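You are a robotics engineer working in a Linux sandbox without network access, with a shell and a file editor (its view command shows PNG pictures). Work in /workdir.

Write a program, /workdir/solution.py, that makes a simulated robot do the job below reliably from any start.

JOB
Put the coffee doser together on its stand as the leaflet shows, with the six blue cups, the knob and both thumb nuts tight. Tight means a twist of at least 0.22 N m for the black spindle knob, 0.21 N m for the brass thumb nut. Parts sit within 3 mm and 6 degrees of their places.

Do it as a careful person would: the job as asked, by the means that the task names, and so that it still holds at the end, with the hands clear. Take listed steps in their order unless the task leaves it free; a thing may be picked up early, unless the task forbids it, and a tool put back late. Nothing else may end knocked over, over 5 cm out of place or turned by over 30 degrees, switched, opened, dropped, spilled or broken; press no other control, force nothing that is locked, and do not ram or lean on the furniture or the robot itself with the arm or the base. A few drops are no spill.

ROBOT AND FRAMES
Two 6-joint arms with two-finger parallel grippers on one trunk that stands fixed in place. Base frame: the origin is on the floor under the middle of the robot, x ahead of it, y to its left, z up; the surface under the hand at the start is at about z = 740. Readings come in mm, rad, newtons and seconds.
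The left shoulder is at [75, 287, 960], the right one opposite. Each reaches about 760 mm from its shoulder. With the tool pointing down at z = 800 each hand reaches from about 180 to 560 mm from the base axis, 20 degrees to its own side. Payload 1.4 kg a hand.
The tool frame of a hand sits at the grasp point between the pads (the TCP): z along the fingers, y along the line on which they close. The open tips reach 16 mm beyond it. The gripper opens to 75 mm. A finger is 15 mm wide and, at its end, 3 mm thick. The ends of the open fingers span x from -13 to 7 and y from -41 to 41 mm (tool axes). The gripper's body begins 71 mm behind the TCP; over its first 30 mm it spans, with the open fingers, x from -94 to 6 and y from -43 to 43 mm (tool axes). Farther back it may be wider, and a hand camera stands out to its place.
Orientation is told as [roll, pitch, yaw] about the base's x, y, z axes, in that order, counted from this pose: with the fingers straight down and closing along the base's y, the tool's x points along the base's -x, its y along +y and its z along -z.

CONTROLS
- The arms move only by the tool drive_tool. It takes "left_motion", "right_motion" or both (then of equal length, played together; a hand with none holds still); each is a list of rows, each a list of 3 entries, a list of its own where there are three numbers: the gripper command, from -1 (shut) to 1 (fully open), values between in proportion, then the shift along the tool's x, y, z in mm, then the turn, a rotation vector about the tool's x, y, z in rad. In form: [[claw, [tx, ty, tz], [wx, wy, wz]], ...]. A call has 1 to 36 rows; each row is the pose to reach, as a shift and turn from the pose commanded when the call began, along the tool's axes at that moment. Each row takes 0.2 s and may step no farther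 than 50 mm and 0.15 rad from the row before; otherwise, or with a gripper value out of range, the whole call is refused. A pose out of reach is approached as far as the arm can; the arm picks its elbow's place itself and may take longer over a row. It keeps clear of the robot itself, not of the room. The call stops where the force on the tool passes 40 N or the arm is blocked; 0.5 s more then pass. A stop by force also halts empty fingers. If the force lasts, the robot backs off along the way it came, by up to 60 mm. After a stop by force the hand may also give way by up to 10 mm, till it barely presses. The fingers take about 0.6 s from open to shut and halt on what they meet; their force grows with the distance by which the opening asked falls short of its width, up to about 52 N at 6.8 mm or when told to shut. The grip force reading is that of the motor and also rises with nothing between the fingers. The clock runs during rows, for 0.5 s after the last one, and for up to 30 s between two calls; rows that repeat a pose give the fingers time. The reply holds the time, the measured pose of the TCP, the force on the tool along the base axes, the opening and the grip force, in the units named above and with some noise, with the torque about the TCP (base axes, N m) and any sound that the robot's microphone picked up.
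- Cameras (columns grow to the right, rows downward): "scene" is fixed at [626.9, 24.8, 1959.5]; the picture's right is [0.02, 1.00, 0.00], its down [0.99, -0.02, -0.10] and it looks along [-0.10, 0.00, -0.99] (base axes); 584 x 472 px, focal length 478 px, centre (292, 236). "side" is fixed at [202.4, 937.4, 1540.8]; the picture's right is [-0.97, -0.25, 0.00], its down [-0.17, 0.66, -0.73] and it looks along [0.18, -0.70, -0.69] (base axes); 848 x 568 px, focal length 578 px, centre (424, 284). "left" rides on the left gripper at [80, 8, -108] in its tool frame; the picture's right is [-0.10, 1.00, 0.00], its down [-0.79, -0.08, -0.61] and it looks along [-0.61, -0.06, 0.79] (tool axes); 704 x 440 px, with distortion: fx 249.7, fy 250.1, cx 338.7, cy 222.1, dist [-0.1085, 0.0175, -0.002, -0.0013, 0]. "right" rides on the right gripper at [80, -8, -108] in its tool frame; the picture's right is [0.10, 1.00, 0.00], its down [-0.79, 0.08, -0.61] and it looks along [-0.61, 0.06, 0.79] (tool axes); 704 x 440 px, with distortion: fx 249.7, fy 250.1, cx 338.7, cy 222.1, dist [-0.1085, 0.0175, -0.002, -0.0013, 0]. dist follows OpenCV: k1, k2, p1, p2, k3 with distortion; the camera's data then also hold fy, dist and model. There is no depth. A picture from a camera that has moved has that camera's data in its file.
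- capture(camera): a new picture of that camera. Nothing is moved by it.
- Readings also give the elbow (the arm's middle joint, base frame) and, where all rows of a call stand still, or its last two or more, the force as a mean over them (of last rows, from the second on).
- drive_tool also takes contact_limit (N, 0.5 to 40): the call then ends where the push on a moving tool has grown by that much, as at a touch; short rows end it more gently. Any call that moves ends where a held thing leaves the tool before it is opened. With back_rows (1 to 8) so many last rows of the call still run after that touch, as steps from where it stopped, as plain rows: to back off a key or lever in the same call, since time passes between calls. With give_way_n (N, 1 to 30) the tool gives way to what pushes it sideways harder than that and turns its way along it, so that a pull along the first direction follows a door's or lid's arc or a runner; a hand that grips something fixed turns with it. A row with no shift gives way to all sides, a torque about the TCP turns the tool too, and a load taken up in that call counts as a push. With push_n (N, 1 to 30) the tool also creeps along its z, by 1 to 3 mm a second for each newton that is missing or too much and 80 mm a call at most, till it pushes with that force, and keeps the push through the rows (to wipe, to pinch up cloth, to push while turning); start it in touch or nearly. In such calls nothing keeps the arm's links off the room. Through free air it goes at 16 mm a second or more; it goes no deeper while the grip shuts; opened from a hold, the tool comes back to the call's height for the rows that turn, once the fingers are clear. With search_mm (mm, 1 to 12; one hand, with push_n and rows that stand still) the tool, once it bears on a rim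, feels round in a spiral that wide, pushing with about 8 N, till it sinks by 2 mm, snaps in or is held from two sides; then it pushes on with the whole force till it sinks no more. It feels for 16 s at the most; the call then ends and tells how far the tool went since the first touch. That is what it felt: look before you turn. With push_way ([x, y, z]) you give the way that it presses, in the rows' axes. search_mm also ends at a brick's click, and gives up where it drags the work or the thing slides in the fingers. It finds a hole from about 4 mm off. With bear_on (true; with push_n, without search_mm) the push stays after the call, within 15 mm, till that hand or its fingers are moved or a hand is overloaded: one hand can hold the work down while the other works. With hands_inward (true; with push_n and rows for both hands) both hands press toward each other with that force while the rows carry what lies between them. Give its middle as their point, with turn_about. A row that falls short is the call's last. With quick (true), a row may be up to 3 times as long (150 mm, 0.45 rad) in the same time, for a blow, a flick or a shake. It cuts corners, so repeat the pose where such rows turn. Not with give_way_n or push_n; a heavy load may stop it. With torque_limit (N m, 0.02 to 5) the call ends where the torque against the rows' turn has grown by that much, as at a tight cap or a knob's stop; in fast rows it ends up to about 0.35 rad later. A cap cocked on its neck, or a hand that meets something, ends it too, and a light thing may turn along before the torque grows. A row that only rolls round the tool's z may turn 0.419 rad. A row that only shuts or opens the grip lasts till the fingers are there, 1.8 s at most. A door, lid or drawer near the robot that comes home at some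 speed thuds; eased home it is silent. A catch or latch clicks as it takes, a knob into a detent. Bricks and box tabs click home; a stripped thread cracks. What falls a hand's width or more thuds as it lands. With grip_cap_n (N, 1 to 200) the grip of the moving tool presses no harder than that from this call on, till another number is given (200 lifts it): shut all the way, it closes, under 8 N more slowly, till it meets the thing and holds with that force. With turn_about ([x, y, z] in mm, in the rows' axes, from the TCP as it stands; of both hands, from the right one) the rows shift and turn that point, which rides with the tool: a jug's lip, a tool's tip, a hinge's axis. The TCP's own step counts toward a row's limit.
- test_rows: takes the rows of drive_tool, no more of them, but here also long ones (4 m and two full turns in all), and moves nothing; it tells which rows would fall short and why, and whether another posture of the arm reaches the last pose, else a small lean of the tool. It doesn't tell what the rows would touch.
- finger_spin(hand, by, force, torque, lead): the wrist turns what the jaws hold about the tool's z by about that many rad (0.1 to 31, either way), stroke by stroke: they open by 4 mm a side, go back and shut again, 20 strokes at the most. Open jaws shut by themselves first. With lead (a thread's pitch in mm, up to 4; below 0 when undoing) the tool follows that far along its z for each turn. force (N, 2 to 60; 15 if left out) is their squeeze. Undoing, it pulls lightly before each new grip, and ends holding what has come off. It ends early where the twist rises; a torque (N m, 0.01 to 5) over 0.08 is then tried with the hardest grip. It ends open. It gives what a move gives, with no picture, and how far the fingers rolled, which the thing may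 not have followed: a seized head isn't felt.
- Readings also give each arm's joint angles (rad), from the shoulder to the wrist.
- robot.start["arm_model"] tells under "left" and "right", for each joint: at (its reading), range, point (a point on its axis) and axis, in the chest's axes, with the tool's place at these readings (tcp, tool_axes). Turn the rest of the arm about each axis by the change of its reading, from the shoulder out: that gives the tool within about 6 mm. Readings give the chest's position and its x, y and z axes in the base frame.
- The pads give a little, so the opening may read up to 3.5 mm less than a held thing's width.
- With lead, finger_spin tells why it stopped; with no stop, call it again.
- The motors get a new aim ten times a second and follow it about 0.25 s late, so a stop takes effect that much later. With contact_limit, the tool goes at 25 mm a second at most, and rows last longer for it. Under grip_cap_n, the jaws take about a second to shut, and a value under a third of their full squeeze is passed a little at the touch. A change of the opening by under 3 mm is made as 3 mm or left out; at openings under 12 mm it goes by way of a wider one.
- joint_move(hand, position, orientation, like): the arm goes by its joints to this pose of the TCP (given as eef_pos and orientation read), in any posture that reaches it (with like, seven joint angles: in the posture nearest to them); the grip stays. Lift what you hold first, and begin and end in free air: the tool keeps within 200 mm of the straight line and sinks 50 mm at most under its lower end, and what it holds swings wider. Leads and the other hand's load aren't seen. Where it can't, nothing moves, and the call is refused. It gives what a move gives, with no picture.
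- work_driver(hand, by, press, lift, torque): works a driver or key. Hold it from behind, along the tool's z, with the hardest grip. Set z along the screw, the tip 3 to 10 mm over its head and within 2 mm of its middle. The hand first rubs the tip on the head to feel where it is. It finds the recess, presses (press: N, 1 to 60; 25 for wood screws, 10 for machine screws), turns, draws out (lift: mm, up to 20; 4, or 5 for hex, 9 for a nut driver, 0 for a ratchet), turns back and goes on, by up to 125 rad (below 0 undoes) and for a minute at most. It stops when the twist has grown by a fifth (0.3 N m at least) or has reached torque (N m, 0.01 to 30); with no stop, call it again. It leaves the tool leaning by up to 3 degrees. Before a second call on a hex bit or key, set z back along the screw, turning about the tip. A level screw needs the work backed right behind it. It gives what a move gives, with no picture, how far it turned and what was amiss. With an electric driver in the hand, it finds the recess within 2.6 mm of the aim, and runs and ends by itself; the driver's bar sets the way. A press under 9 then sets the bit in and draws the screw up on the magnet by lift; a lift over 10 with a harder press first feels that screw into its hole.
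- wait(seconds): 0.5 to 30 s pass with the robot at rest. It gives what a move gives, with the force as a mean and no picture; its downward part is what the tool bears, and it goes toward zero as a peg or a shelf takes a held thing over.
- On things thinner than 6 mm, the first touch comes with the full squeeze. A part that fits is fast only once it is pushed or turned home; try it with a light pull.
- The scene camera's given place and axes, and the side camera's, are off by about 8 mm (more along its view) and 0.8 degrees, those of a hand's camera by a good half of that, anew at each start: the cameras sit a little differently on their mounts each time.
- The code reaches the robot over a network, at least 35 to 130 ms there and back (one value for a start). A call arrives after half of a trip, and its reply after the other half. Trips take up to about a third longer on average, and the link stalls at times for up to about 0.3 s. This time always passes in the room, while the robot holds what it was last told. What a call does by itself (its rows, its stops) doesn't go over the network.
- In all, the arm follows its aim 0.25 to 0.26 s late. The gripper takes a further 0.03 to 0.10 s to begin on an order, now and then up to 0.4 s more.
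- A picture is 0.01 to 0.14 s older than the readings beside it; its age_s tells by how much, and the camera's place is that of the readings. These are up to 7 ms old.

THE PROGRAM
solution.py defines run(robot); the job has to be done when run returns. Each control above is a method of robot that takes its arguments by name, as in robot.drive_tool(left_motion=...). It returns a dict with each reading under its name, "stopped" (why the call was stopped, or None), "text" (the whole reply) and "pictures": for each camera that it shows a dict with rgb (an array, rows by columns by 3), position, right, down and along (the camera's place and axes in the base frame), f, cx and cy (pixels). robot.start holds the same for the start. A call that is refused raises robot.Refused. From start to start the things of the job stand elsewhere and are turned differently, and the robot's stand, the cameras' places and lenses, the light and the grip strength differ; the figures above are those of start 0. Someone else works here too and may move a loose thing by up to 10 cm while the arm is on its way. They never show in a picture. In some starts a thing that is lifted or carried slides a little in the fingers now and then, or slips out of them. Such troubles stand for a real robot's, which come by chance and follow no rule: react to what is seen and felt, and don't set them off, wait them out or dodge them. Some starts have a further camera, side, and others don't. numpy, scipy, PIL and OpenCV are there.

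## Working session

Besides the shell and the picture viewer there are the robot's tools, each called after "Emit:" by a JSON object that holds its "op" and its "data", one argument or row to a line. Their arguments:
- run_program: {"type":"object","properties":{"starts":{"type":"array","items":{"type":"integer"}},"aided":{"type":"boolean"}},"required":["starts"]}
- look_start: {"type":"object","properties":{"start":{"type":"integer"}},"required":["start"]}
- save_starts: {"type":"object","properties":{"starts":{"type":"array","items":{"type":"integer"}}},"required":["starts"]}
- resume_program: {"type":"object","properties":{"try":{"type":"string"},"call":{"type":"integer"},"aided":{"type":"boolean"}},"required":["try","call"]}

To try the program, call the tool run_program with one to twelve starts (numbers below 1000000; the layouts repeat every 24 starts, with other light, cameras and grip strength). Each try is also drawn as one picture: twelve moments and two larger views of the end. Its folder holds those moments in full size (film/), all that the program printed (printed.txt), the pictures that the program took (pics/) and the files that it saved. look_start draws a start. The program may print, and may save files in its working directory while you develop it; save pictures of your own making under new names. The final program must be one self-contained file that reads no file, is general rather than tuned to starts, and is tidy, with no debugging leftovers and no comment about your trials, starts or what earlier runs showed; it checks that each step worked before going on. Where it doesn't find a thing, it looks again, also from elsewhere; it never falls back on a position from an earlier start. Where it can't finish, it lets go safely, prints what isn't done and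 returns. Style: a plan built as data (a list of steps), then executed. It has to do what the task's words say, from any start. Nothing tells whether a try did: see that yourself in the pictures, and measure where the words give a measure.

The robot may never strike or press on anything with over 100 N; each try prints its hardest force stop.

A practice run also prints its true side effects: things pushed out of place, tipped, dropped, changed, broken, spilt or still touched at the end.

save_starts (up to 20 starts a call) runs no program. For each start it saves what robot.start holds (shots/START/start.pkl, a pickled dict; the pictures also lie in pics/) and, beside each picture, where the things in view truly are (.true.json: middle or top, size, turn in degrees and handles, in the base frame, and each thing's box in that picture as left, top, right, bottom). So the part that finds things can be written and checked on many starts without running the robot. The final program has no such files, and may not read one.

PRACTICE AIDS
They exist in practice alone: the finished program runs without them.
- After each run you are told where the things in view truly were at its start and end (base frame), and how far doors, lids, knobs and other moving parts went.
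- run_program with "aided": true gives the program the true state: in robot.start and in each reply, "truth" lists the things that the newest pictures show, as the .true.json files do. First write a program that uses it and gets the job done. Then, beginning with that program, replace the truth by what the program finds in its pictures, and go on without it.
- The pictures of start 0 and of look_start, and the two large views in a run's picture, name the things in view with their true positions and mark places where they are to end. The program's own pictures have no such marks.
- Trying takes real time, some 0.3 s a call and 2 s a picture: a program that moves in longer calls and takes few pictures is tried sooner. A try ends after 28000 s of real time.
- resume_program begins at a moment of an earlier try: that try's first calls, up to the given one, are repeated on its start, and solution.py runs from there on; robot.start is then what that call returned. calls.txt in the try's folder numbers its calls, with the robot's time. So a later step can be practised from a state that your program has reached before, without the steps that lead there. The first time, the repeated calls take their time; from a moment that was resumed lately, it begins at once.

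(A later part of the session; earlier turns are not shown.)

Emit:
{"op": "run_program", "data": {
  "starts": [612,613,614,615,616,617,618,619,620,621,622,623]
}}

```text
start 612: the program ran to its end; ended at 2004 s after 721 calls; force stops 0; side effects: none; picture: runs/049_start612/film.png
truly, at the start (base frame, mm): white wear plate middle [608.0, 250.0, 751.0], turned -70.0 degrees; cup rotor middle [396.0, 248.0, 758.0], turned -96.0 degrees; blue dosing cup middle [342.0, -43.0, 762.0], turned -15.0 degrees; blue dosing cup middle [353.0, -281.0, 762.0], turned -28.0 degrees; blue dosing cup middle [442.0, -410.0, 762.0], turned 9.0 degrees; blue dosing cup middle [520.0, -458.0, 762.0], turned -6.0 degrees; blue dosing cup middle [491.0, -329.0, 762.0], turned 13.0 degrees; blue dosing cup middle [705.0, -189.0, 762.0], turned -64.0 degrees; gold top disc middle [473.0, 447.0, 752.0], turned 86.0 degrees; black spacer middle [338.0, 133.0, 762.0], turned 66.0 degrees; black spacer middle [339.0, 32.0, 762.0], turned -147.0 degrees; hopper bridge middle [543.0, -167.0, 746.0], turned -2.0 degrees; clear hopper middle [628.0, -285.0, 788.0], turned -90.0 degrees; hopper lid middle [678.0, -437.0, 755.0], turned 135.0 degrees; black spindle knob middle [418.0, -77.0, 751.0], turned 59.0 degrees; brass thumb nut middle [419.0, 0.0, 747.0], turned -115.0 degrees
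truly, at the end (base frame, mm): white wear plate middle [568.0, 5.0, 796.0], turned -89.0 degrees; cup rotor middle [568.0, 5.0, 813.0], turned -90.0 degrees; blue dosing cup middle [621.0, 6.0, 817.0], turned 26.0 degrees; blue dosing cup middle [594.0, 51.0, 817.0], turned 3.0 degrees; blue dosing cup middle [542.0, 50.0, 817.0], turned 59.0 degrees; blue dosing cup middle [595.0, -40.0, 817.0], turned 46.0 degrees; blue dosing cup middle [543.0, -40.0, 817.0], turned 44.0 degrees; blue dosing cup middle [517.0, 4.0, 817.0], turned -23.0 degrees; gold top disc middle [568.0, 5.0, 843.0], turned 30.0 degrees; black spacer middle [620.0, -92.0, 821.0], turned 37.0 degrees; black spacer middle [620.0, 102.0, 821.0], turned -128.0 degrees; hopper bridge middle [620.0, 5.0, 849.0], turned 90.0 degrees; clear hopper middle [621.0, 5.0, 883.0], turned -86.0 degrees; hopper lid middle [621.0, 5.0, 934.0], turned 175.0 degrees; black spindle knob middle [568.0, 5.0, 866.0], turned 51.0 degrees; brass thumb nut middle [620.0, 102.0, 862.0], turned -132.0 degrees

start 613: the program ran to its end; ended at 2245 s after 779 calls; force stops 0; side effects: none; picture: runs/049_start613/film.png
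truly, at the start (base frame, mm): white wear plate middle [669.0, 275.0, 751.0], turned -86.0 degrees; cup rotor middle [399.0, 181.0, 758.0], turned 180.0 degrees; blue dosing cup middle [398.0, -244.0, 762.0], turned 123.0 degrees; blue dosing cup middle [477.0, -350.0, 762.0], turned 141.0 degrees; blue dosing cup middle [611.0, -463.0, 762.0], turned -18.0 degrees; blue dosing cup middle [447.0, -30.0, 762.0], turned 87.0 degrees; blue dosing cup middle [465.0, -286.0, 762.0], turned 123.0 degrees; blue dosing cup middle [362.0, -384.0, 762.0], turned -59.0 degrees; gold top disc middle [423.0, 388.0, 752.0], turned -105.0 degrees; black spacer middle [420.0, 74.0, 762.0], turned -73.0 degrees; black spacer middle [370.0, -23.0, 762.0], turned 13.0 degrees; hopper bridge middle [537.0, -172.0, 746.0], turned -3.0 degrees; clear hopper middle [628.0, -285.0, 788.0], turned -90.0 degrees; hopper lid middle [745.0, -430.0, 755.0], turned 32.0 degrees; black spindle knob middle [393.0, -102.0, 751.0], turned -180.0 degrees; brass thumb nut middle [363.0, 24.0, 747.0], turned 80.0 degrees
truly, at the end (base frame, mm): white wear plate middle [568.0, 5.0, 796.0], turned -91.0 degrees; cup rotor middle [568.0, 5.0, 813.0], turned 150.0 degrees; blue dosing cup middle [594.0, 50.0, 817.0], turned 143.0 degrees; blue dosing cup middle [542.0, 50.0, 817.0], turned -179.0 degrees; blue dosing cup middle [516.0, 5.0, 817.0], turned 34.0 degrees; blue dosing cup middle [620.0, 5.0, 817.0], turned 118.0 degrees; blue dosing cup middle [594.0, -40.0, 817.0], turned 154.0 degrees; blue dosing cup middle [542.0, -40.0, 817.0], turned -10.0 degrees; gold top disc middle [568.0, 5.0, 843.0], turned -151.0 degrees; black spacer middle [620.0, 102.0, 821.0], turned -63.0 degrees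; black spacer middle [620.0, -92.0, 821.0], turned 4.0 degrees; hopper bridge middle [621.0, 5.0, 849.0], turned 90.0 degrees; clear hopper middle [621.0, 5.0, 883.0], turned -79.0 degrees; hopper lid middle [621.0, 6.0, 934.0], turned 72.0 degrees; black spindle knob middle [568.0, 5.0, 866.0], turned 167.0 degrees; brass thumb nut middle [620.0, 102.0, 862.0], turned 64.0 degrees

start 614: the program ran to its end; ended at 1990 s after 697 calls; force stops 0; side effects: none; picture: runs/049_start614/film.png
truly, at the start (base frame, mm): white wear plate middle [573.0, 405.0, 751.0], turned 164.0 degrees; cup rotor middle [357.0, 402.0, 758.0], turned -82.0 degrees; blue dosing cup middle [659.0, -61.0, 762.0], turned 45.0 degrees; blue dosing cup middle [379.0, 36.0, 762.0], turned 107.0 degrees; blue dosing cup middle [276.0, -248.0, 762.0], turned -19.0 degrees; blue dosing cup middle [302.0, -28.0, 762.0], turned -1.0 degrees; blue dosing cup middle [419.0, -186.0, 762.0], turned 137.0 degrees; blue dosing cup middle [762.0, -161.0, 762.0], turned -145.0 degrees; gold top disc middle [479.0, 596.0, 752.0], turned 2.0 degrees; black spacer middle [346.0, -221.0, 762.0], turned -143.0 degrees; black spacer middle [645.0, 142.0, 762.0], turned -90.0 degrees; hopper bridge middle [483.0, -38.0, 746.0], turned 1.0 degrees; clear hopper middle [425.0, -283.0, 782.0], turned -102.0 degrees; hopper lid middle [640.0, -303.0, 755.0], turned 26.0 degrees; black spindle knob middle [330.0, 237.0, 751.0], turned 89.0 degrees; brass thumb nut middle [374.0, 152.0, 747.0], turned -95.0 degrees
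truly, at the end (base frame, mm): white wear plate middle [518.0, 155.0, 796.0], turned -91.0 degrees; cup rotor middle [518.0, 155.0, 813.0], turned -90.0 degrees; blue dosing cup middle [491.0, 110.0, 817.0], turned 65.0 degrees; blue dosing cup middle [544.0, 201.0, 817.0], turned 117.0 degrees; blue dosing cup middle [544.0, 110.0, 817.0], turned 81.0 degrees; blue dosing cup middle [569.0, 155.0, 817.0], turned 49.0 degrees; blue dosing cup middle [492.0, 200.0, 817.0], turned 177.0 degrees; blue dosing cup middle [466.0, 154.0, 817.0], turned -115.0 degrees; gold top disc middle [518.0, 155.0, 843.0], turned -30.0 degrees; black spacer middle [570.0, 59.0, 821.0], turned -121.0 degrees; black spacer middle [569.0, 252.0, 821.0], turned -82.0 degrees; hopper bridge middle [571.0, 155.0, 849.0], turned -90.0 degrees; clear hopper middle [570.0, 156.0, 883.0], turned -25.0 degrees; hopper lid middle [571.0, 157.0, 934.0], turned 66.0 degrees; black spindle knob middle [518.0, 155.0, 866.0], turned 100.0 degrees; brass thumb nut middle [570.0, 252.0, 862.0], turned -106.0 degrees
Trouble: the rotor is not where it was

start 615: the program ran to its end; ended at 1901 s after 662 calls; force stops 0; side effects: none; picture: runs/049_start615/film.png
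truly, at the start (base frame, mm): white wear plate middle [521.0, 285.0, 751.0], turned -54.0 degrees; cup rotor middle [317.0, 213.0, 758.0], turned -80.0 degrees; blue dosing cup middle [433.0, -374.0, 762.0], turned -175.0 degrees; blue dosing cup middle [314.0, -358.0, 762.0], turned -1.0 degrees; blue dosing cup middle [346.0, 44.0, 762.0], turned -110.0 degrees; blue dosing cup middle [463.0, -504.0, 762.0], turned 81.0 degrees; blue dosing cup middle [395.0, -303.0, 762.0], turned 117.0 degrees; blue dosing cup middle [272.0, -467.0, 762.0], turned 99.0 degrees; gold top disc middle [401.0, 401.0, 752.0], turned -93.0 degrees; black spacer middle [272.0, -411.0, 762.0], turned 17.0 degrees; black spacer middle [259.0, -155.0, 762.0], turned -13.0 degrees; hopper bridge middle [459.0, -185.0, 746.0], turned 0.0 degrees; clear hopper middle [583.0, -282.0, 782.0], turned -144.0 degrees; hopper lid middle [606.0, -417.0, 755.0], turned -4.0 degrees; black spindle knob middle [621.0, 51.0, 751.0], turned 134.0 degrees; brass thumb nut middle [258.0, -68.0, 747.0], turned -67.0 degrees
truly, at the end (base frame, mm): white wear plate middle [468.0, 5.0, 796.0], turned -90.0 degrees; cup rotor middle [468.0, 5.0, 813.0], turned -90.0 degrees; blue dosing cup middle [494.0, -40.0, 817.0], turned -124.0 degrees; blue dosing cup middle [416.0, 5.0, 817.0], turned 81.0 degrees; blue dosing cup middle [520.0, 5.0, 817.0], turned -90.0 degrees; blue dosing cup middle [494.0, 50.0, 817.0], turned 150.0 degrees; blue dosing cup middle [442.0, 50.0, 817.0], turned 148.0 degrees; blue dosing cup middle [442.0, -40.0, 817.0], turned -162.0 degrees; gold top disc middle [468.0, 5.0, 843.0], turned -150.0 degrees; black spacer middle [520.0, -92.0, 821.0], turned 118.0 degrees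; black spacer middle [520.0, 102.0, 821.0], turned 28.0 degrees; hopper bridge middle [520.0, 5.0, 849.0], turned 90.0 degrees; clear hopper middle [520.0, 6.0, 883.0], turned -123.0 degrees; hopper lid middle [521.0, 6.0, 934.0], turned 36.0 degrees; black spindle knob middle [468.0, 5.0, 866.0], turned 112.0 degrees; brass thumb nut middle [520.0, -92.0, 862.0], turned -146.0 degrees
Trouble: the left arm was stopped: stopped in row 5 (left hand): the held thing left the tool; the commanded pose is now the measured one

start 616: the program ran to its end; ended at 2638 s after 1044 calls; force stops 0; side effects: doser nut on the floor; picture: runs/049_start616/film.png
truly, at the start (base frame, mm): white wear plate middle [508.0, 250.0, 751.0], turned -70.0 degrees; cup rotor middle [312.0, 224.0, 758.0], turned -83.0 degrees; blue dosing cup middle [314.0, 61.0, 762.0], turned 78.0 degrees; blue dosing cup middle [292.0, -373.0, 762.0], turned -174.0 degrees; blue dosing cup middle [683.0, -266.0, 762.0], turned 29.0 degrees; blue dosing cup middle [382.0, -475.0, 762.0], turned 72.0 degrees; blue dosing cup middle [487.0, -527.0, 762.0], turned -165.0 degrees; blue dosing cup middle [219.0, -431.0, 762.0], turned 86.0 degrees; gold top disc middle [415.0, 411.0, 752.0], turned -93.0 degrees; black spacer middle [259.0, -285.0, 762.0], turned 70.0 degrees; black spacer middle [390.0, -309.0, 762.0], turned 161.0 degrees; hopper bridge middle [409.0, -185.0, 746.0], turned -1.0 degrees; clear hopper middle [466.0, -372.0, 782.0], turned -7.0 degrees; hopper lid middle [621.0, -437.0, 755.0], turned 137.0 degrees; black spindle knob middle [230.0, -56.0, 751.0], turned -101.0 degrees; brass thumb nut middle [250.0, 88.0, 747.0], turned -53.0 degrees
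truly, at the end (base frame, mm): white wear plate middle [468.0, 5.0, 796.0], turned -90.0 degrees; cup rotor middle [468.0, 5.0, 813.0], turned -90.0 degrees; blue dosing cup middle [520.0, 4.0, 817.0], turned 107.0 degrees; blue dosing cup middle [442.0, 50.0, 817.0], turned -84.0 degrees; blue dosing cup middle [442.0, -40.0, 817.0], turned 59.0 degrees; blue dosing cup middle [494.0, -41.0, 817.0], turned 142.0 degrees; blue dosing cup middle [494.0, 50.0, 817.0], turned -84.0 degrees; blue dosing cup middle [416.0, 5.0, 817.0], turned 176.0 degrees; gold top disc middle [468.0, 5.0, 843.0], turned -151.0 degrees; black spacer middle [520.0, 102.0, 821.0], turned 120.0 degrees; black spacer middle [520.0, -92.0, 821.0], turned -166.0 degrees; hopper bridge middle [520.0, 5.0, 849.0], turned 90.0 degrees; clear hopper middle [466.0, -372.0, 782.0], turned -7.0 degrees; hopper lid middle [621.0, -437.0, 755.0], turned 137.0 degrees; black spindle knob middle [468.0, 5.0, 866.0], turned -80.0 degrees; brass thumb nut middle [520.0, 102.0, 862.0], turned -35.0 degrees
Trouble: the left arm was stopped: stopped in row 6 (left hand): the held thing left the tool; the commanded pose is now the measured one
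Trouble: the nut is not where it was
Trouble: the nut is nowhere to be seen
Trouble: the nut is nowhere to be seen
Trouble: the nut is nowhere to be seen
Trouble: the nut is nowhere to be seen
Trouble: the nut is nowhere to be seen
Trouble: the nut is nowhere to be seen
Not done: put on the nut
Not done: screw down the nut
Not done: put on the hopper
Not done: put on the lid

start 617: the program ran to its end; ended at 1891 s after 654 calls; force stops 0; side effects: none; picture: runs/049_start617/film.png
truly, at the start (base frame, mm): white wear plate middle [508.0, 300.0, 751.0], turned -70.0 degrees; cup rotor middle [301.0, 238.0, 758.0], turned -167.0 degrees; blue dosing cup middle [279.0, 33.0, 762.0], turned -32.0 degrees; blue dosing cup middle [426.0, -360.0, 762.0], turned 133.0 degrees; blue dosing cup middle [644.0, -128.0, 762.0], turned 16.0 degrees; blue dosing cup middle [385.0, -279.0, 762.0], turned -50.0 degrees; blue dosing cup middle [318.0, -422.0, 762.0], turned 176.0 degrees; blue dosing cup middle [578.0, -431.0, 762.0], turned -50.0 degrees; gold top disc middle [404.0, 463.0, 752.0], turned -92.0 degrees; black spacer middle [354.0, -212.0, 762.0], turned 150.0 degrees; black spacer middle [306.0, -110.0, 762.0], turned 9.0 degrees; hopper bridge middle [453.0, -128.0, 746.0], turned 0.0 degrees; clear hopper middle [629.0, -327.0, 782.0], turned -66.0 degrees; hopper lid middle [426.0, -450.0, 755.0], turned -93.0 degrees; black spindle knob middle [297.0, -42.0, 751.0], turned 169.0 degrees; brass thumb nut middle [243.0, 111.0, 747.0], turned -33.0 degrees
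truly, at the end (base frame, mm): white wear plate middle [468.0, 55.0, 796.0], turned -89.0 degrees; cup rotor middle [468.0, 55.0, 813.0], turned -150.0 degrees; blue dosing cup middle [520.0, 55.0, 817.0], turned 18.0 degrees; blue dosing cup middle [494.0, 10.0, 817.0], turned -177.0 degrees; blue dosing cup middle [416.0, 55.0, 817.0], turned 26.0 degrees; blue dosing cup middle [442.0, 100.0, 817.0], turned -20.0 degrees; blue dosing cup middle [442.0, 10.0, 817.0], turned -105.0 degrees; blue dosing cup middle [494.0, 100.0, 817.0], turned 20.0 degrees; gold top disc middle [468.0, 55.0, 843.0], turned -150.0 degrees; black spacer middle [520.0, -42.0, 821.0], turned 160.0 degrees; black spacer middle [520.0, 152.0, 821.0], turned 49.0 degrees; hopper bridge middle [520.0, 54.0, 849.0], turned 90.0 degrees; clear hopper middle [521.0, 54.0, 883.0], turned -16.0 degrees; hopper lid middle [521.0, 54.0, 934.0], turned -33.0 degrees; black spindle knob middle [468.0, 55.0, 866.0], turned 161.0 degrees; brass thumb nut middle [520.0, 152.0, 862.0], turned -4.0 degrees
Trouble: the cup is not where it was

start 618: the program ran to its end; ended at 2947 s after 1040 calls; force stops 0; side effects: none; picture: runs/049_start618/film.png
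truly, at the start (base frame, mm): white wear plate middle [631.0, 321.0, 751.0], turned -72.0 degrees; cup rotor middle [427.0, 256.0, 758.0], turned -83.0 degrees; blue dosing cup middle [420.0, -406.0, 762.0], turned 170.0 degrees; blue dosing cup middle [487.0, -319.0, 762.0], turned -3.0 degrees; blue dosing cup middle [372.0, -21.0, 762.0], turned -111.0 degrees; blue dosing cup middle [570.0, -407.0, 762.0], turned -73.0 degrees; blue dosing cup middle [349.0, -286.0, 762.0], turned -142.0 degrees; blue dosing cup middle [412.0, -118.0, 762.0], turned 15.0 degrees; gold top disc middle [529.0, 462.0, 752.0], turned -99.0 degrees; black spacer middle [403.0, 128.0, 762.0], turned -152.0 degrees; black spacer middle [441.0, 74.0, 762.0], turned -117.0 degrees; hopper bridge middle [588.0, -125.0, 746.0], turned 1.0 degrees; clear hopper middle [628.0, -235.0, 788.0], turned -90.0 degrees; hopper lid middle [784.0, -313.0, 755.0], turned -62.0 degrees; black spindle knob middle [702.0, 78.0, 751.0], turned 84.0 degrees; brass thumb nut middle [310.0, -21.0, 747.0], turned 166.0 degrees
truly, at the end (base frame, mm): white wear plate middle [568.0, 55.0, 796.0], turned -90.0 degrees; cup rotor middle [568.0, 55.0, 813.0], turned -90.0 degrees; blue dosing cup middle [542.0, 10.0, 817.0], turned -140.0 degrees; blue dosing cup middle [542.0, 100.0, 817.0], turned 16.0 degrees; blue dosing cup middle [620.0, 55.0, 817.0], turned -81.0 degrees; blue dosing cup middle [594.0, 10.0, 817.0], turned -7.0 degrees; blue dosing cup middle [516.0, 55.0, 817.0], turned -112.0 degrees; blue dosing cup middle [594.0, 100.0, 817.0], turned 35.0 degrees; gold top disc middle [568.0, 55.0, 843.0], turned -151.0 degrees; black spacer middle [620.0, -42.0, 821.0], turned -172.0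 degrees; black spacer middle [620.0, 152.0, 821.0], turned -107.0 degrees; hopper bridge middle [620.0, 55.0, 849.0], turned 90.0 degrees; clear hopper middle [621.0, 56.0, 883.0], turned 63.0 degrees; hopper lid middle [621.0, 56.0, 934.0], turned -31.0 degrees; black spindle knob middle [568.0, 55.0, 866.0], turned 28.0 degrees; brass thumb nut middle [620.0, -42.0, 862.0], turned -79.0 degrees
Trouble: the hopper is not where it was
Trouble: the hopper is not where it was
Trouble: the hopper is not where it was
Trouble: the left arm was stopped: stopped in row 6 (left hand): the held thing left the tool; the commanded pose is now the measured one
Trouble: the nut does not lie as it seemed to

start 619: the program ran to its end; ended at 2400 s after 923 calls; force stops 0; side effects: doser nut on the floor; picture: runs/049_start619/film.png
truly, at the start (base frame, mm): white wear plate middle [463.0, 387.0, 751.0], turned -75.0 degrees; cup rotor middle [281.0, 308.0, 758.0], turned -89.0 degrees; blue dosing cup middle [387.0, -208.0, 762.0], turned 8.0 degrees; blue dosing cup middle [249.0, -127.0, 762.0], turned -100.0 degrees; blue dosing cup middle [225.0, 71.0, 762.0], turned -163.0 degrees; blue dosing cup middle [226.0, -283.0, 762.0], turned 1.0 degrees; blue dosing cup middle [559.0, -100.0, 762.0], turned 179.0 degrees; blue dosing cup middle [496.0, -298.0, 762.0], turned 171.0 degrees; gold top disc middle [346.0, 494.0, 752.0], turned -85.0 degrees; black spacer middle [277.0, 57.0, 762.0], turned -70.0 degrees; black spacer middle [334.0, -219.0, 762.0], turned -2.0 degrees; hopper bridge middle [402.0, -72.0, 746.0], turned 0.0 degrees; clear hopper middle [528.0, 18.0, 782.0], turned -2.0 degrees; hopper lid middle [318.0, -404.0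, 755.0], turned 47.0 degrees; black spindle knob middle [220.0, 155.0, 751.0], turned -122.0 degrees; brass thumb nut middle [200.0, -96.0, 747.0], turned 91.0 degrees
truly, at the end (base frame, mm): white wear plate middle [418.0, 105.0, 796.0], turned -90.0 degrees; cup rotor middle [418.0, 105.0, 813.0], turned -90.0 degrees; blue dosing cup middle [444.0, 151.0, 817.0], turned 51.0 degrees; blue dosing cup middle [470.0, 106.0, 817.0], turned -40.0 degrees; blue dosing cup middle [366.0, 105.0, 817.0], turned 177.0 degrees; blue dosing cup middle [392.0, 60.0, 817.0], turned 101.0 degrees; blue dosing cup middle [392.0, 150.0, 817.0], turned -170.0 degrees; blue dosing cup middle [444.0, 60.0, 817.0], turned -149.0 degrees; gold top disc middle [418.0, 106.0, 843.0], turned -150.0 degrees; black spacer middle [470.0, 202.0, 821.0], turned -30.0 degrees; black spacer middle [470.0, 9.0, 821.0], turned -11.0 degrees; hopper bridge middle [470.0, 105.0, 849.0], turned -90.0 degrees; clear hopper middle [528.0, 18.0, 782.0], turned -2.0 degrees; hopper lid middle [318.0, -404.0, 755.0], turned 47.0 degrees; black spindle knob middle [418.0, 105.0, 866.0], turned 156.0 degrees; brass thumb nut middle [-316.0, 61.0, 14.0], turned 112.0 degrees
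Trouble: the nut does not go in
Trouble: the right arm was stopped: stopped in row 5 (right hand): the held thing left the tool; the commanded pose is now the measured one
Trouble: the nut is nowhere to be seen
Trouble: the nut is nowhere to be seen
Trouble: the nut is nowhere to be seen
Trouble: the nut is nowhere to be seen
Not done: put on the nut
Not done: screw down the nut
Not done: put on the hopper
Not done: put on the lid

start 620: the program ran to its end; ended at 2073 s after 755 calls; force stops 0; side effects: none; picture: runs/049_start620/film.png
truly, at the start (base frame, mm): white wear plate middle [558.0, 350.0, 751.0], turned -70.0 degrees; cup rotor middle [366.0, 314.0, 758.0], turned -76.0 degrees; blue dosing cup middle [297.0, -219.0, 762.0], turned 19.0 degrees; blue dosing cup middle [480.0, -272.0, 762.0], turned 74.0 degrees; blue dosing cup middle [697.0, -69.0, 762.0], turned 169.0 degrees; blue dosing cup middle [304.0, -15.0, 762.0], turned -170.0 degrees; blue dosing cup middle [644.0, -181.0, 762.0], turned 64.0 degrees; blue dosing cup middle [624.0, -342.0, 762.0], turned 14.0 degrees; gold top disc middle [480.0, 517.0, 752.0], turned -95.0 degrees; black spacer middle [358.0, 41.0, 762.0], turned 163.0 degrees; black spacer middle [369.0, 147.0, 762.0], turned 37.0 degrees; hopper bridge middle [502.0, -74.0, 746.0], turned 0.0 degrees; clear hopper middle [664.0, 74.0, 782.0], turned -79.0 degrees; hopper lid middle [453.0, -353.0, 755.0], turned -178.0 degrees; black spindle knob middle [331.0, -127.0, 751.0], turned 28.0 degrees; brass thumb nut middle [305.0, 57.0, 747.0], turned -86.0 degrees
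truly, at the end (base frame, mm): white wear plate middle [518.0, 105.0, 796.0], turned -90.0 degrees; cup rotor middle [518.0, 105.0, 813.0], turned -90.0 degrees; blue dosing cup middle [544.0, 150.0, 817.0], turned 47.0 degrees; blue dosing cup middle [544.0, 60.0, 817.0], turned 104.0 degrees; blue dosing cup middle [466.0, 105.0, 817.0], turned 179.0 degrees; blue dosing cup middle [570.0, 105.0, 817.0], turned -131.0 degrees; blue dosing cup middle [492.0, 60.0, 817.0], turned 92.0 degrees; blue dosing cup middle [492.0, 150.0, 817.0], turned 43.0 degrees; gold top disc middle [518.0, 105.0, 843.0], turned -150.0 degrees; black spacer middle [570.0, 203.0, 821.0], turned -177.0 degrees; black spacer middle [570.0, 8.0, 821.0], turned 8.0 degrees; hopper bridge middle [571.0, 105.0, 849.0], turned -90.0 degrees; clear hopper middle [570.0, 106.0, 883.0], turned -112.0 degrees; hopper lid middle [570.0, 106.0, 934.0], turned -137.0 degrees; black spindle knob middle [518.0, 105.0, 866.0], turned 44.0 degrees; brass thumb nut middle [570.0, 202.0, 862.0], turned -79.0 degrees
Trouble: the cup is not where it was
Trouble: the bridge is not where it was
Trouble: the left arm was stopped: stopped in row 3 (left hand): the held thing left the tool; the commanded pose is now the measured one

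start 621: the program ran to its end; ended at 1902 s after 641 calls; force stops 0; side effects: none; picture: runs/049_start621/film.png
truly, at the start (base frame, mm): white wear plate middle [508.0, 400.0, 751.0], turned -70.0 degrees; cup rotor middle [299.0, 416.0, 758.0], turned -85.0 degrees; blue dosing cup middle [529.0, -352.0, 762.0], turned 77.0 degrees; blue dosing cup middle [373.0, -351.0, 762.0], turned -31.0 degrees; blue dosing cup middle [320.0, -244.0, 762.0], turned -22.0 degrees; blue dosing cup middle [243.0, -81.0, 762.0], turned 65.0 degrees; blue dosing cup middle [253.0, -310.0, 762.0], turned -118.0 degrees; blue dosing cup middle [243.0, -223.0, 762.0], turned 11.0 degrees; gold top disc middle [405.0, 592.0, 752.0], turned 88.0 degrees; black spacer middle [243.0, -26.0, 762.0], turned -13.0 degrees; black spacer middle [340.0, 142.0, 762.0], turned -2.0 degrees; hopper bridge middle [443.0, -33.0, 746.0], turned -2.0 degrees; clear hopper middle [620.0, -209.0, 782.0], turned -74.0 degrees; hopper lid middle [412.0, -204.0, 755.0], turned -79.0 degrees; black spindle knob middle [289.0, 91.0, 751.0], turned -80.0 degrees; brass thumb nut middle [323.0, 230.0, 747.0], turned -135.0 degrees
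truly, at the end (base frame, mm): white wear plate middle [468.0, 155.0, 796.0], turned -90.0 degrees; cup rotor middle [468.0, 155.0, 813.0], turned -150.0 degrees; blue dosing cup middle [494.0, 110.0, 817.0], turned 128.0 degrees; blue dosing cup middle [442.0, 110.0, 817.0], turned 23.0 degrees; blue dosing cup middle [442.0, 200.0, 817.0], turned 18.0 degrees; blue dosing cup middle [520.0, 155.0, 817.0], turned 120.0 degrees; blue dosing cup middle [416.0, 155.0, 817.0], turned -57.0 degrees; blue dosing cup middle [494.0, 201.0, 817.0], turned 72.0 degrees; gold top disc middle [468.0, 155.0, 843.0], turned 30.0 degrees; black spacer middle [520.0, 58.0, 821.0], turned 35.0 degrees; black spacer middle [520.0, 253.0, 821.0], turned 19.0 degrees; hopper bridge middle [520.0, 155.0, 849.0], turned -90.0 degrees; clear hopper middle [521.0, 155.0, 883.0], turned -46.0 degrees; hopper lid middle [521.0, 155.0, 934.0], turned -51.0 degrees; black spindle knob middle [468.0, 155.0, 866.0], turned -72.0 degrees; brass thumb nut middle [520.0, 252.0, 862.0], turned -147.0 degrees
Trouble: the cup is not where it was

start 622: the program ran to its end; ended at 2169 s after 779 calls; force stops 0; side effects: none; picture: runs/049_start622/film.png
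truly, at the start (base frame, mm): white wear plate middle [608.0, 400.0, 751.0], turned -70.0 degrees; cup rotor middle [423.0, 370.0, 758.0], turned -78.0 degrees; blue dosing cup middle [440.0, 62.0, 762.0], turned -179.0 degrees; blue dosing cup middle [503.0, -289.0, 762.0], turned -2.0 degrees; blue dosing cup middle [427.0, -274.0, 762.0], turned -41.0 degrees; blue dosing cup middle [765.0, -141.0, 762.0], turned -141.0 degrees; blue dosing cup middle [500.0, -203.0, 762.0], turned -49.0 degrees; blue dosing cup middle [342.0, -46.0, 762.0], turned -156.0 degrees; gold top disc middle [503.0, 562.0, 752.0], turned -92.0 degrees; black spacer middle [408.0, -104.0, 762.0], turned -123.0 degrees; black spacer middle [325.0, -130.0, 762.0], turned -145.0 degrees; hopper bridge middle [562.0, -24.0, 746.0], turned -1.0 degrees; clear hopper middle [628.0, -135.0, 788.0], turned -90.0 degrees; hopper lid middle [672.0, -257.0, 755.0], turned 104.0 degrees; black spindle knob middle [380.0, 86.0, 751.0], turned -150.0 degrees; brass thumb nut middle [367.0, 167.0, 747.0], turned -176.0 degrees
truly, at the end (base frame, mm): white wear plate middle [568.0, 155.0, 796.0], turned -90.0 degrees; cup rotor middle [568.0, 155.0, 813.0], turned -90.0 degrees; blue dosing cup middle [620.0, 155.0, 817.0], turned -160.0 degrees; blue dosing cup middle [594.0, 110.0, 817.0], turned 37.0 degrees; blue dosing cup middle [542.0, 111.0, 817.0], turned -3.0 degrees; blue dosing cup middle [516.0, 155.0, 817.0], turned -111.0 degrees; blue dosing cup middle [542.0, 200.0, 817.0], turned 1.0 degrees; blue dosing cup middle [594.0, 201.0, 817.0], turned -136.0 degrees; gold top disc middle [568.0, 155.0, 843.0], turned -151.0 degrees; black spacer middle [620.0, 58.0, 821.0], turned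 -94.0 degrees; black spacer middle [620.0, 252.0, 821.0], turned -105.0 degrees; hopper bridge middle [621.0, 155.0, 849.0], turned -90.0 degrees; clear hopper middle [621.0, 155.0, 883.0], turned -45.0 degrees; hopper lid middle [621.0, 155.0, 934.0], turned -177.0 degrees; black spindle knob middle [568.0, 155.0, 866.0], turned -170.0 degrees; brass thumb nut middle [620.0, 58.0, 862.0], turned 159.0 degrees

start 623: the program ran to its end; ended at 1880 s after 676 calls; force stops 0; side effects: none; picture: runs/049_start623/film.png
truly, at the start (base frame, mm): white wear plate middle [558.0, 350.0, 751.0], turned -70.0 degrees; cup rotor middle [346.0, 298.0, 758.0], turned -153.0 degrees; blue dosing cup middle [386.0, 7.0, 762.0], turned 90.0 degrees; blue dosing cup middle [294.0, -309.0, 762.0], turned 91.0 degrees; blue dosing cup middle [537.0, -147.0, 762.0], turned 100.0 degrees; blue dosing cup middle [552.0, -271.0, 762.0], turned -142.0 degrees; blue dosing cup middle [318.0, 1.0, 762.0], turned -16.0 degrees; blue dosing cup middle [473.0, -218.0, 762.0], turned 50.0 degrees; gold top disc middle [527.0, 508.0, 752.0], turned -94.0 degrees; black spacer middle [303.0, -169.0, 762.0], turned -66.0 degrees; black spacer middle [388.0, -257.0, 762.0], turned 69.0 degrees; hopper bridge middle [480.0, -73.0, 746.0], turned -2.0 degrees; clear hopper middle [673.0, -32.0, 782.0], turned 1.0 degrees; hopper lid middle [695.0, -220.0, 755.0], turned 137.0 degrees; black spindle knob middle [318.0, 113.0, 751.0], turned 21.0 degrees; brass thumb nut middle [292.0, 492.0, 747.0], turned 70.0 degrees
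truly, at the end (base frame, mm): white wear plate middle [518.0, 105.0, 796.0], turned -90.0 degrees; cup rotor middle [518.0, 105.0, 813.0], turned -150.0 degrees; blue dosing cup middle [544.0, 150.0, 817.0], turned 102.0 degrees; blue dosing cup middle [465.0, 105.0, 817.0], turned 82.0 degrees; blue dosing cup middle [492.0, 60.0, 817.0], turned 151.0 degrees; blue dosing cup middle [544.0, 60.0, 817.0], turned -111.0 degrees; blue dosing cup middle [569.0, 105.0, 817.0], turned 26.0 degrees; blue dosing cup middle [492.0, 150.0, 817.0], turned 71.0 degrees; gold top disc middle [518.0, 105.0, 843.0], turned -150.0 degrees; black spacer middle [570.0, 202.0, 821.0], turned -26.0 degrees; black spacer middle [570.0, 8.0, 821.0], turned 90.0 degrees; hopper bridge middle [571.0, 105.0, 849.0], turned -90.0 degrees; clear hopper middle [571.0, 105.0, 883.0], turned 13.0 degrees; hopper lid middle [572.0, 105.0, 934.0], turned 168.0 degrees; black spindle knob middle [518.0, 105.0, 866.0], turned 41.0 degrees; brass thumb nut middle [570.0, 202.0, 862.0], turned -42.0 degrees
```

```bash
cd /workdir; ls runs/049_start616; cat tmp/m.py; for s in 615 616 618 619 620; do echo == $s; grep -n -i "left the tool" runs/049_start$s/calls.txt | cut -c1-300; done; head -5 runs/049_start616/calls.txt | cut -c1-300
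```

```text
calls.txt
film
film.png
pics
printed.txt
solution.py
import sys
from PIL import Image, ImageDraw
import glob,numpy as np
run=sys.argv[1]; ns=sys.argv[2].split(','); crop=eval(sys.argv[3]) if len(sys.argv)>3 else (0,0,704,440); sc=float(sys.argv[4]) if len(sys.argv)>4 else 1; cols=int(sys.argv[5]) if len(sys.argv)>5 else 3
ims=[]
for n in ns:
    f=glob.glob('/workdir/runs/%s/pics/%03d_*.png'%(run,int(n)))[0]
    im=Image.open(f).convert('RGB').crop(crop); im=im.resize((int(im.width*sc),int(im.height*sc)),Image.LANCZOS)
    ImageDraw.Draw(im).text((3,3),n,fill=(255,255,0)); ims.append(np.array(im))
while len(ims)%cols: ims.append(0*ims[0])
Image.fromarray(np.vstack([np.hstack(ims[i:i+cols]) for i in range(0,len(ims),cols)])).save('/workdir/tmp/a.png')
== 615
== 616
== 618
== 619
== 620
1 4.4 s drive_tool
2 5.2 s joint_move
3 9.6 s drive_tool
4 10.5 s joint_move
5 10.5 s capture
```

View /workdir/runs/049_start616/film.png

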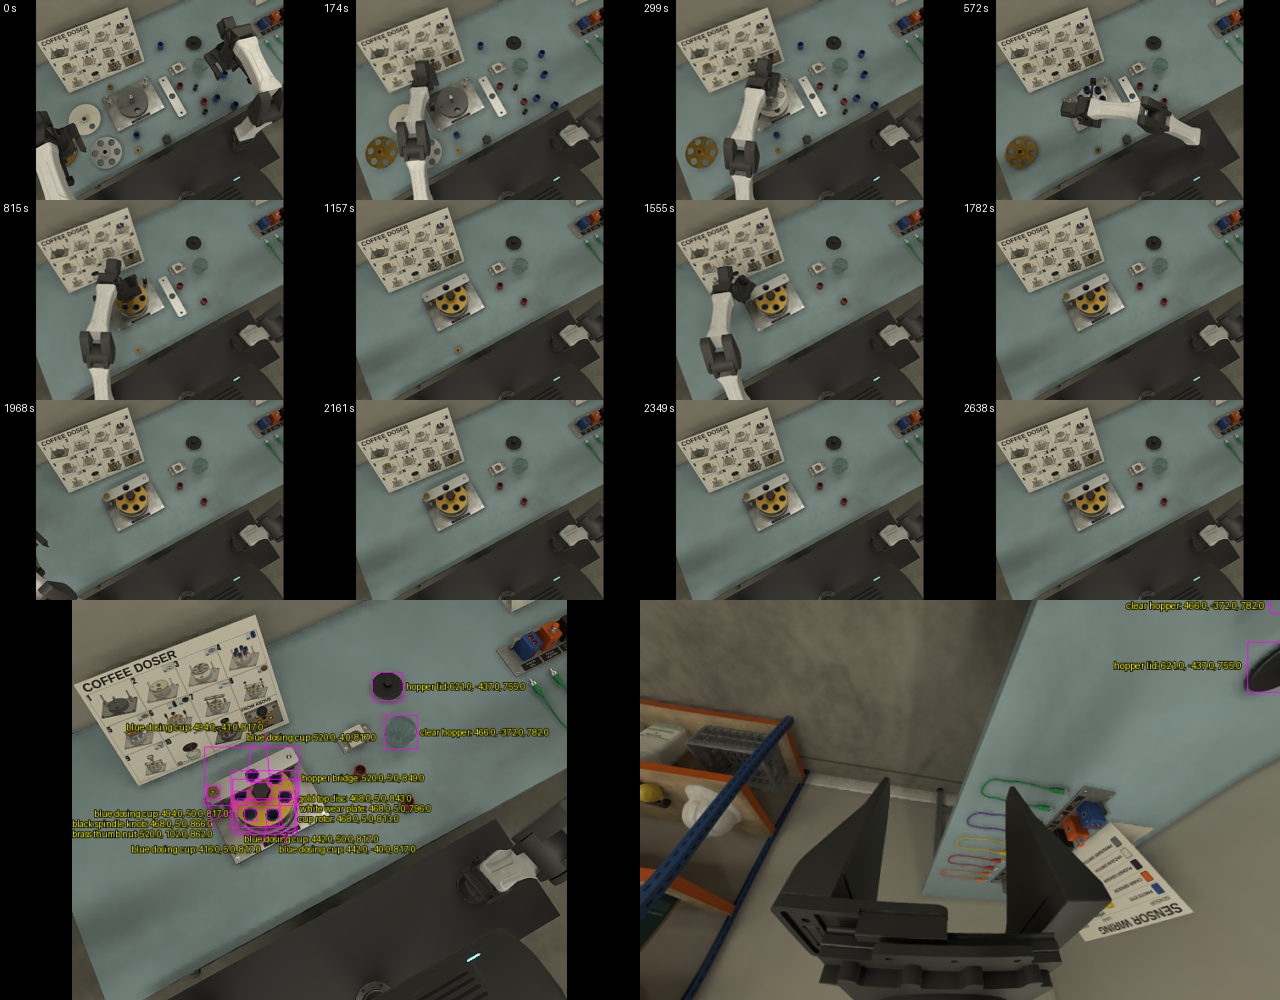

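```bash
cd /workdir; sed -n 28,75p runs/049_start616/calls.txt | tr '\n' ';'; echo; ls runs/049_start616/pics/*.png | head -40 | xargs -n1 basename | tr '\n' ' '
```

```text
28 93.9 s capture;29 97.1 s drive_tool;30 97.2 s capture;31 99.7 s drive_tool;32 99.7 s capture;33 104.8 s drive_tool;34 104.9 s capture;35 108.6 s drive_tool;36 108.7 s capture;37 116.6 s drive_tool;38 117.4 s drive_tool;39 117.4 s capture;40 135.8 s capture;41 173.6 s drive_tool;42 175.2 s drive_tool;43 175.2 s capture;44 178.4 s drive_tool;45 178.5 s capture;46 181.3 s drive_tool;47 182.3 s drive_tool;48 183.7 s drive_tool;49 183.9 s capture;50 186.3 s drive_tool;51 192.5 s drive_tool;52 192.6 s capture;53 194.7 s drive_tool;54 194.8 s capture;55 197.2 s drive_tool;56 198.0 s drive_tool;57 199.4 s drive_tool;58 201.4 s drive_tool;59 201.4 s capture;60 202.3 s capture;61 207.7 s drive_tool;62 207.7 s capture;63 210.7 s drive_tool;64 210.7 s capture;65 211.8 s drive_tool;66 213.2 s drive_tool;67 213.2 s capture;68 215.8 s drive_tool;69 220.1 s drive_tool;70 220.1 s capture;71 222.7 s drive_tool;72 222.7 s capture;73 224.9 s drive_tool;74 226.8 s drive_tool;75 228.8 s drive_tool;
000_left.png 000_right.png 000_scene.png 000_side.png 007_scene.png 011_right.png 014_right.png 016_right.png 019_right.png 021_right.png 024_right.png 026_right.png 032_left.png 035_left.png 037_left.png 040_left.png 042_left.png 045_left.png 047_left.png 051_scene.png 052_scene.png 056_left.png 058_left.png 063_left.png 066_left.png 069_left.png 074_left.png 075_scene.png 077_left.png 079_left.png 083_left.png 086_left.png 088_left.png 1000_left.png 1002_left.png 1004_left.png 1006_left.png 1008_left.png 1012_scene.png 1014_right.png 
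```

```bash
cd /workdir; python3 tmp/m.py 049_start616 56,58,63,66,69,74 "(0,0,704,440)" 0.75 3
```

```text
(no output)
```

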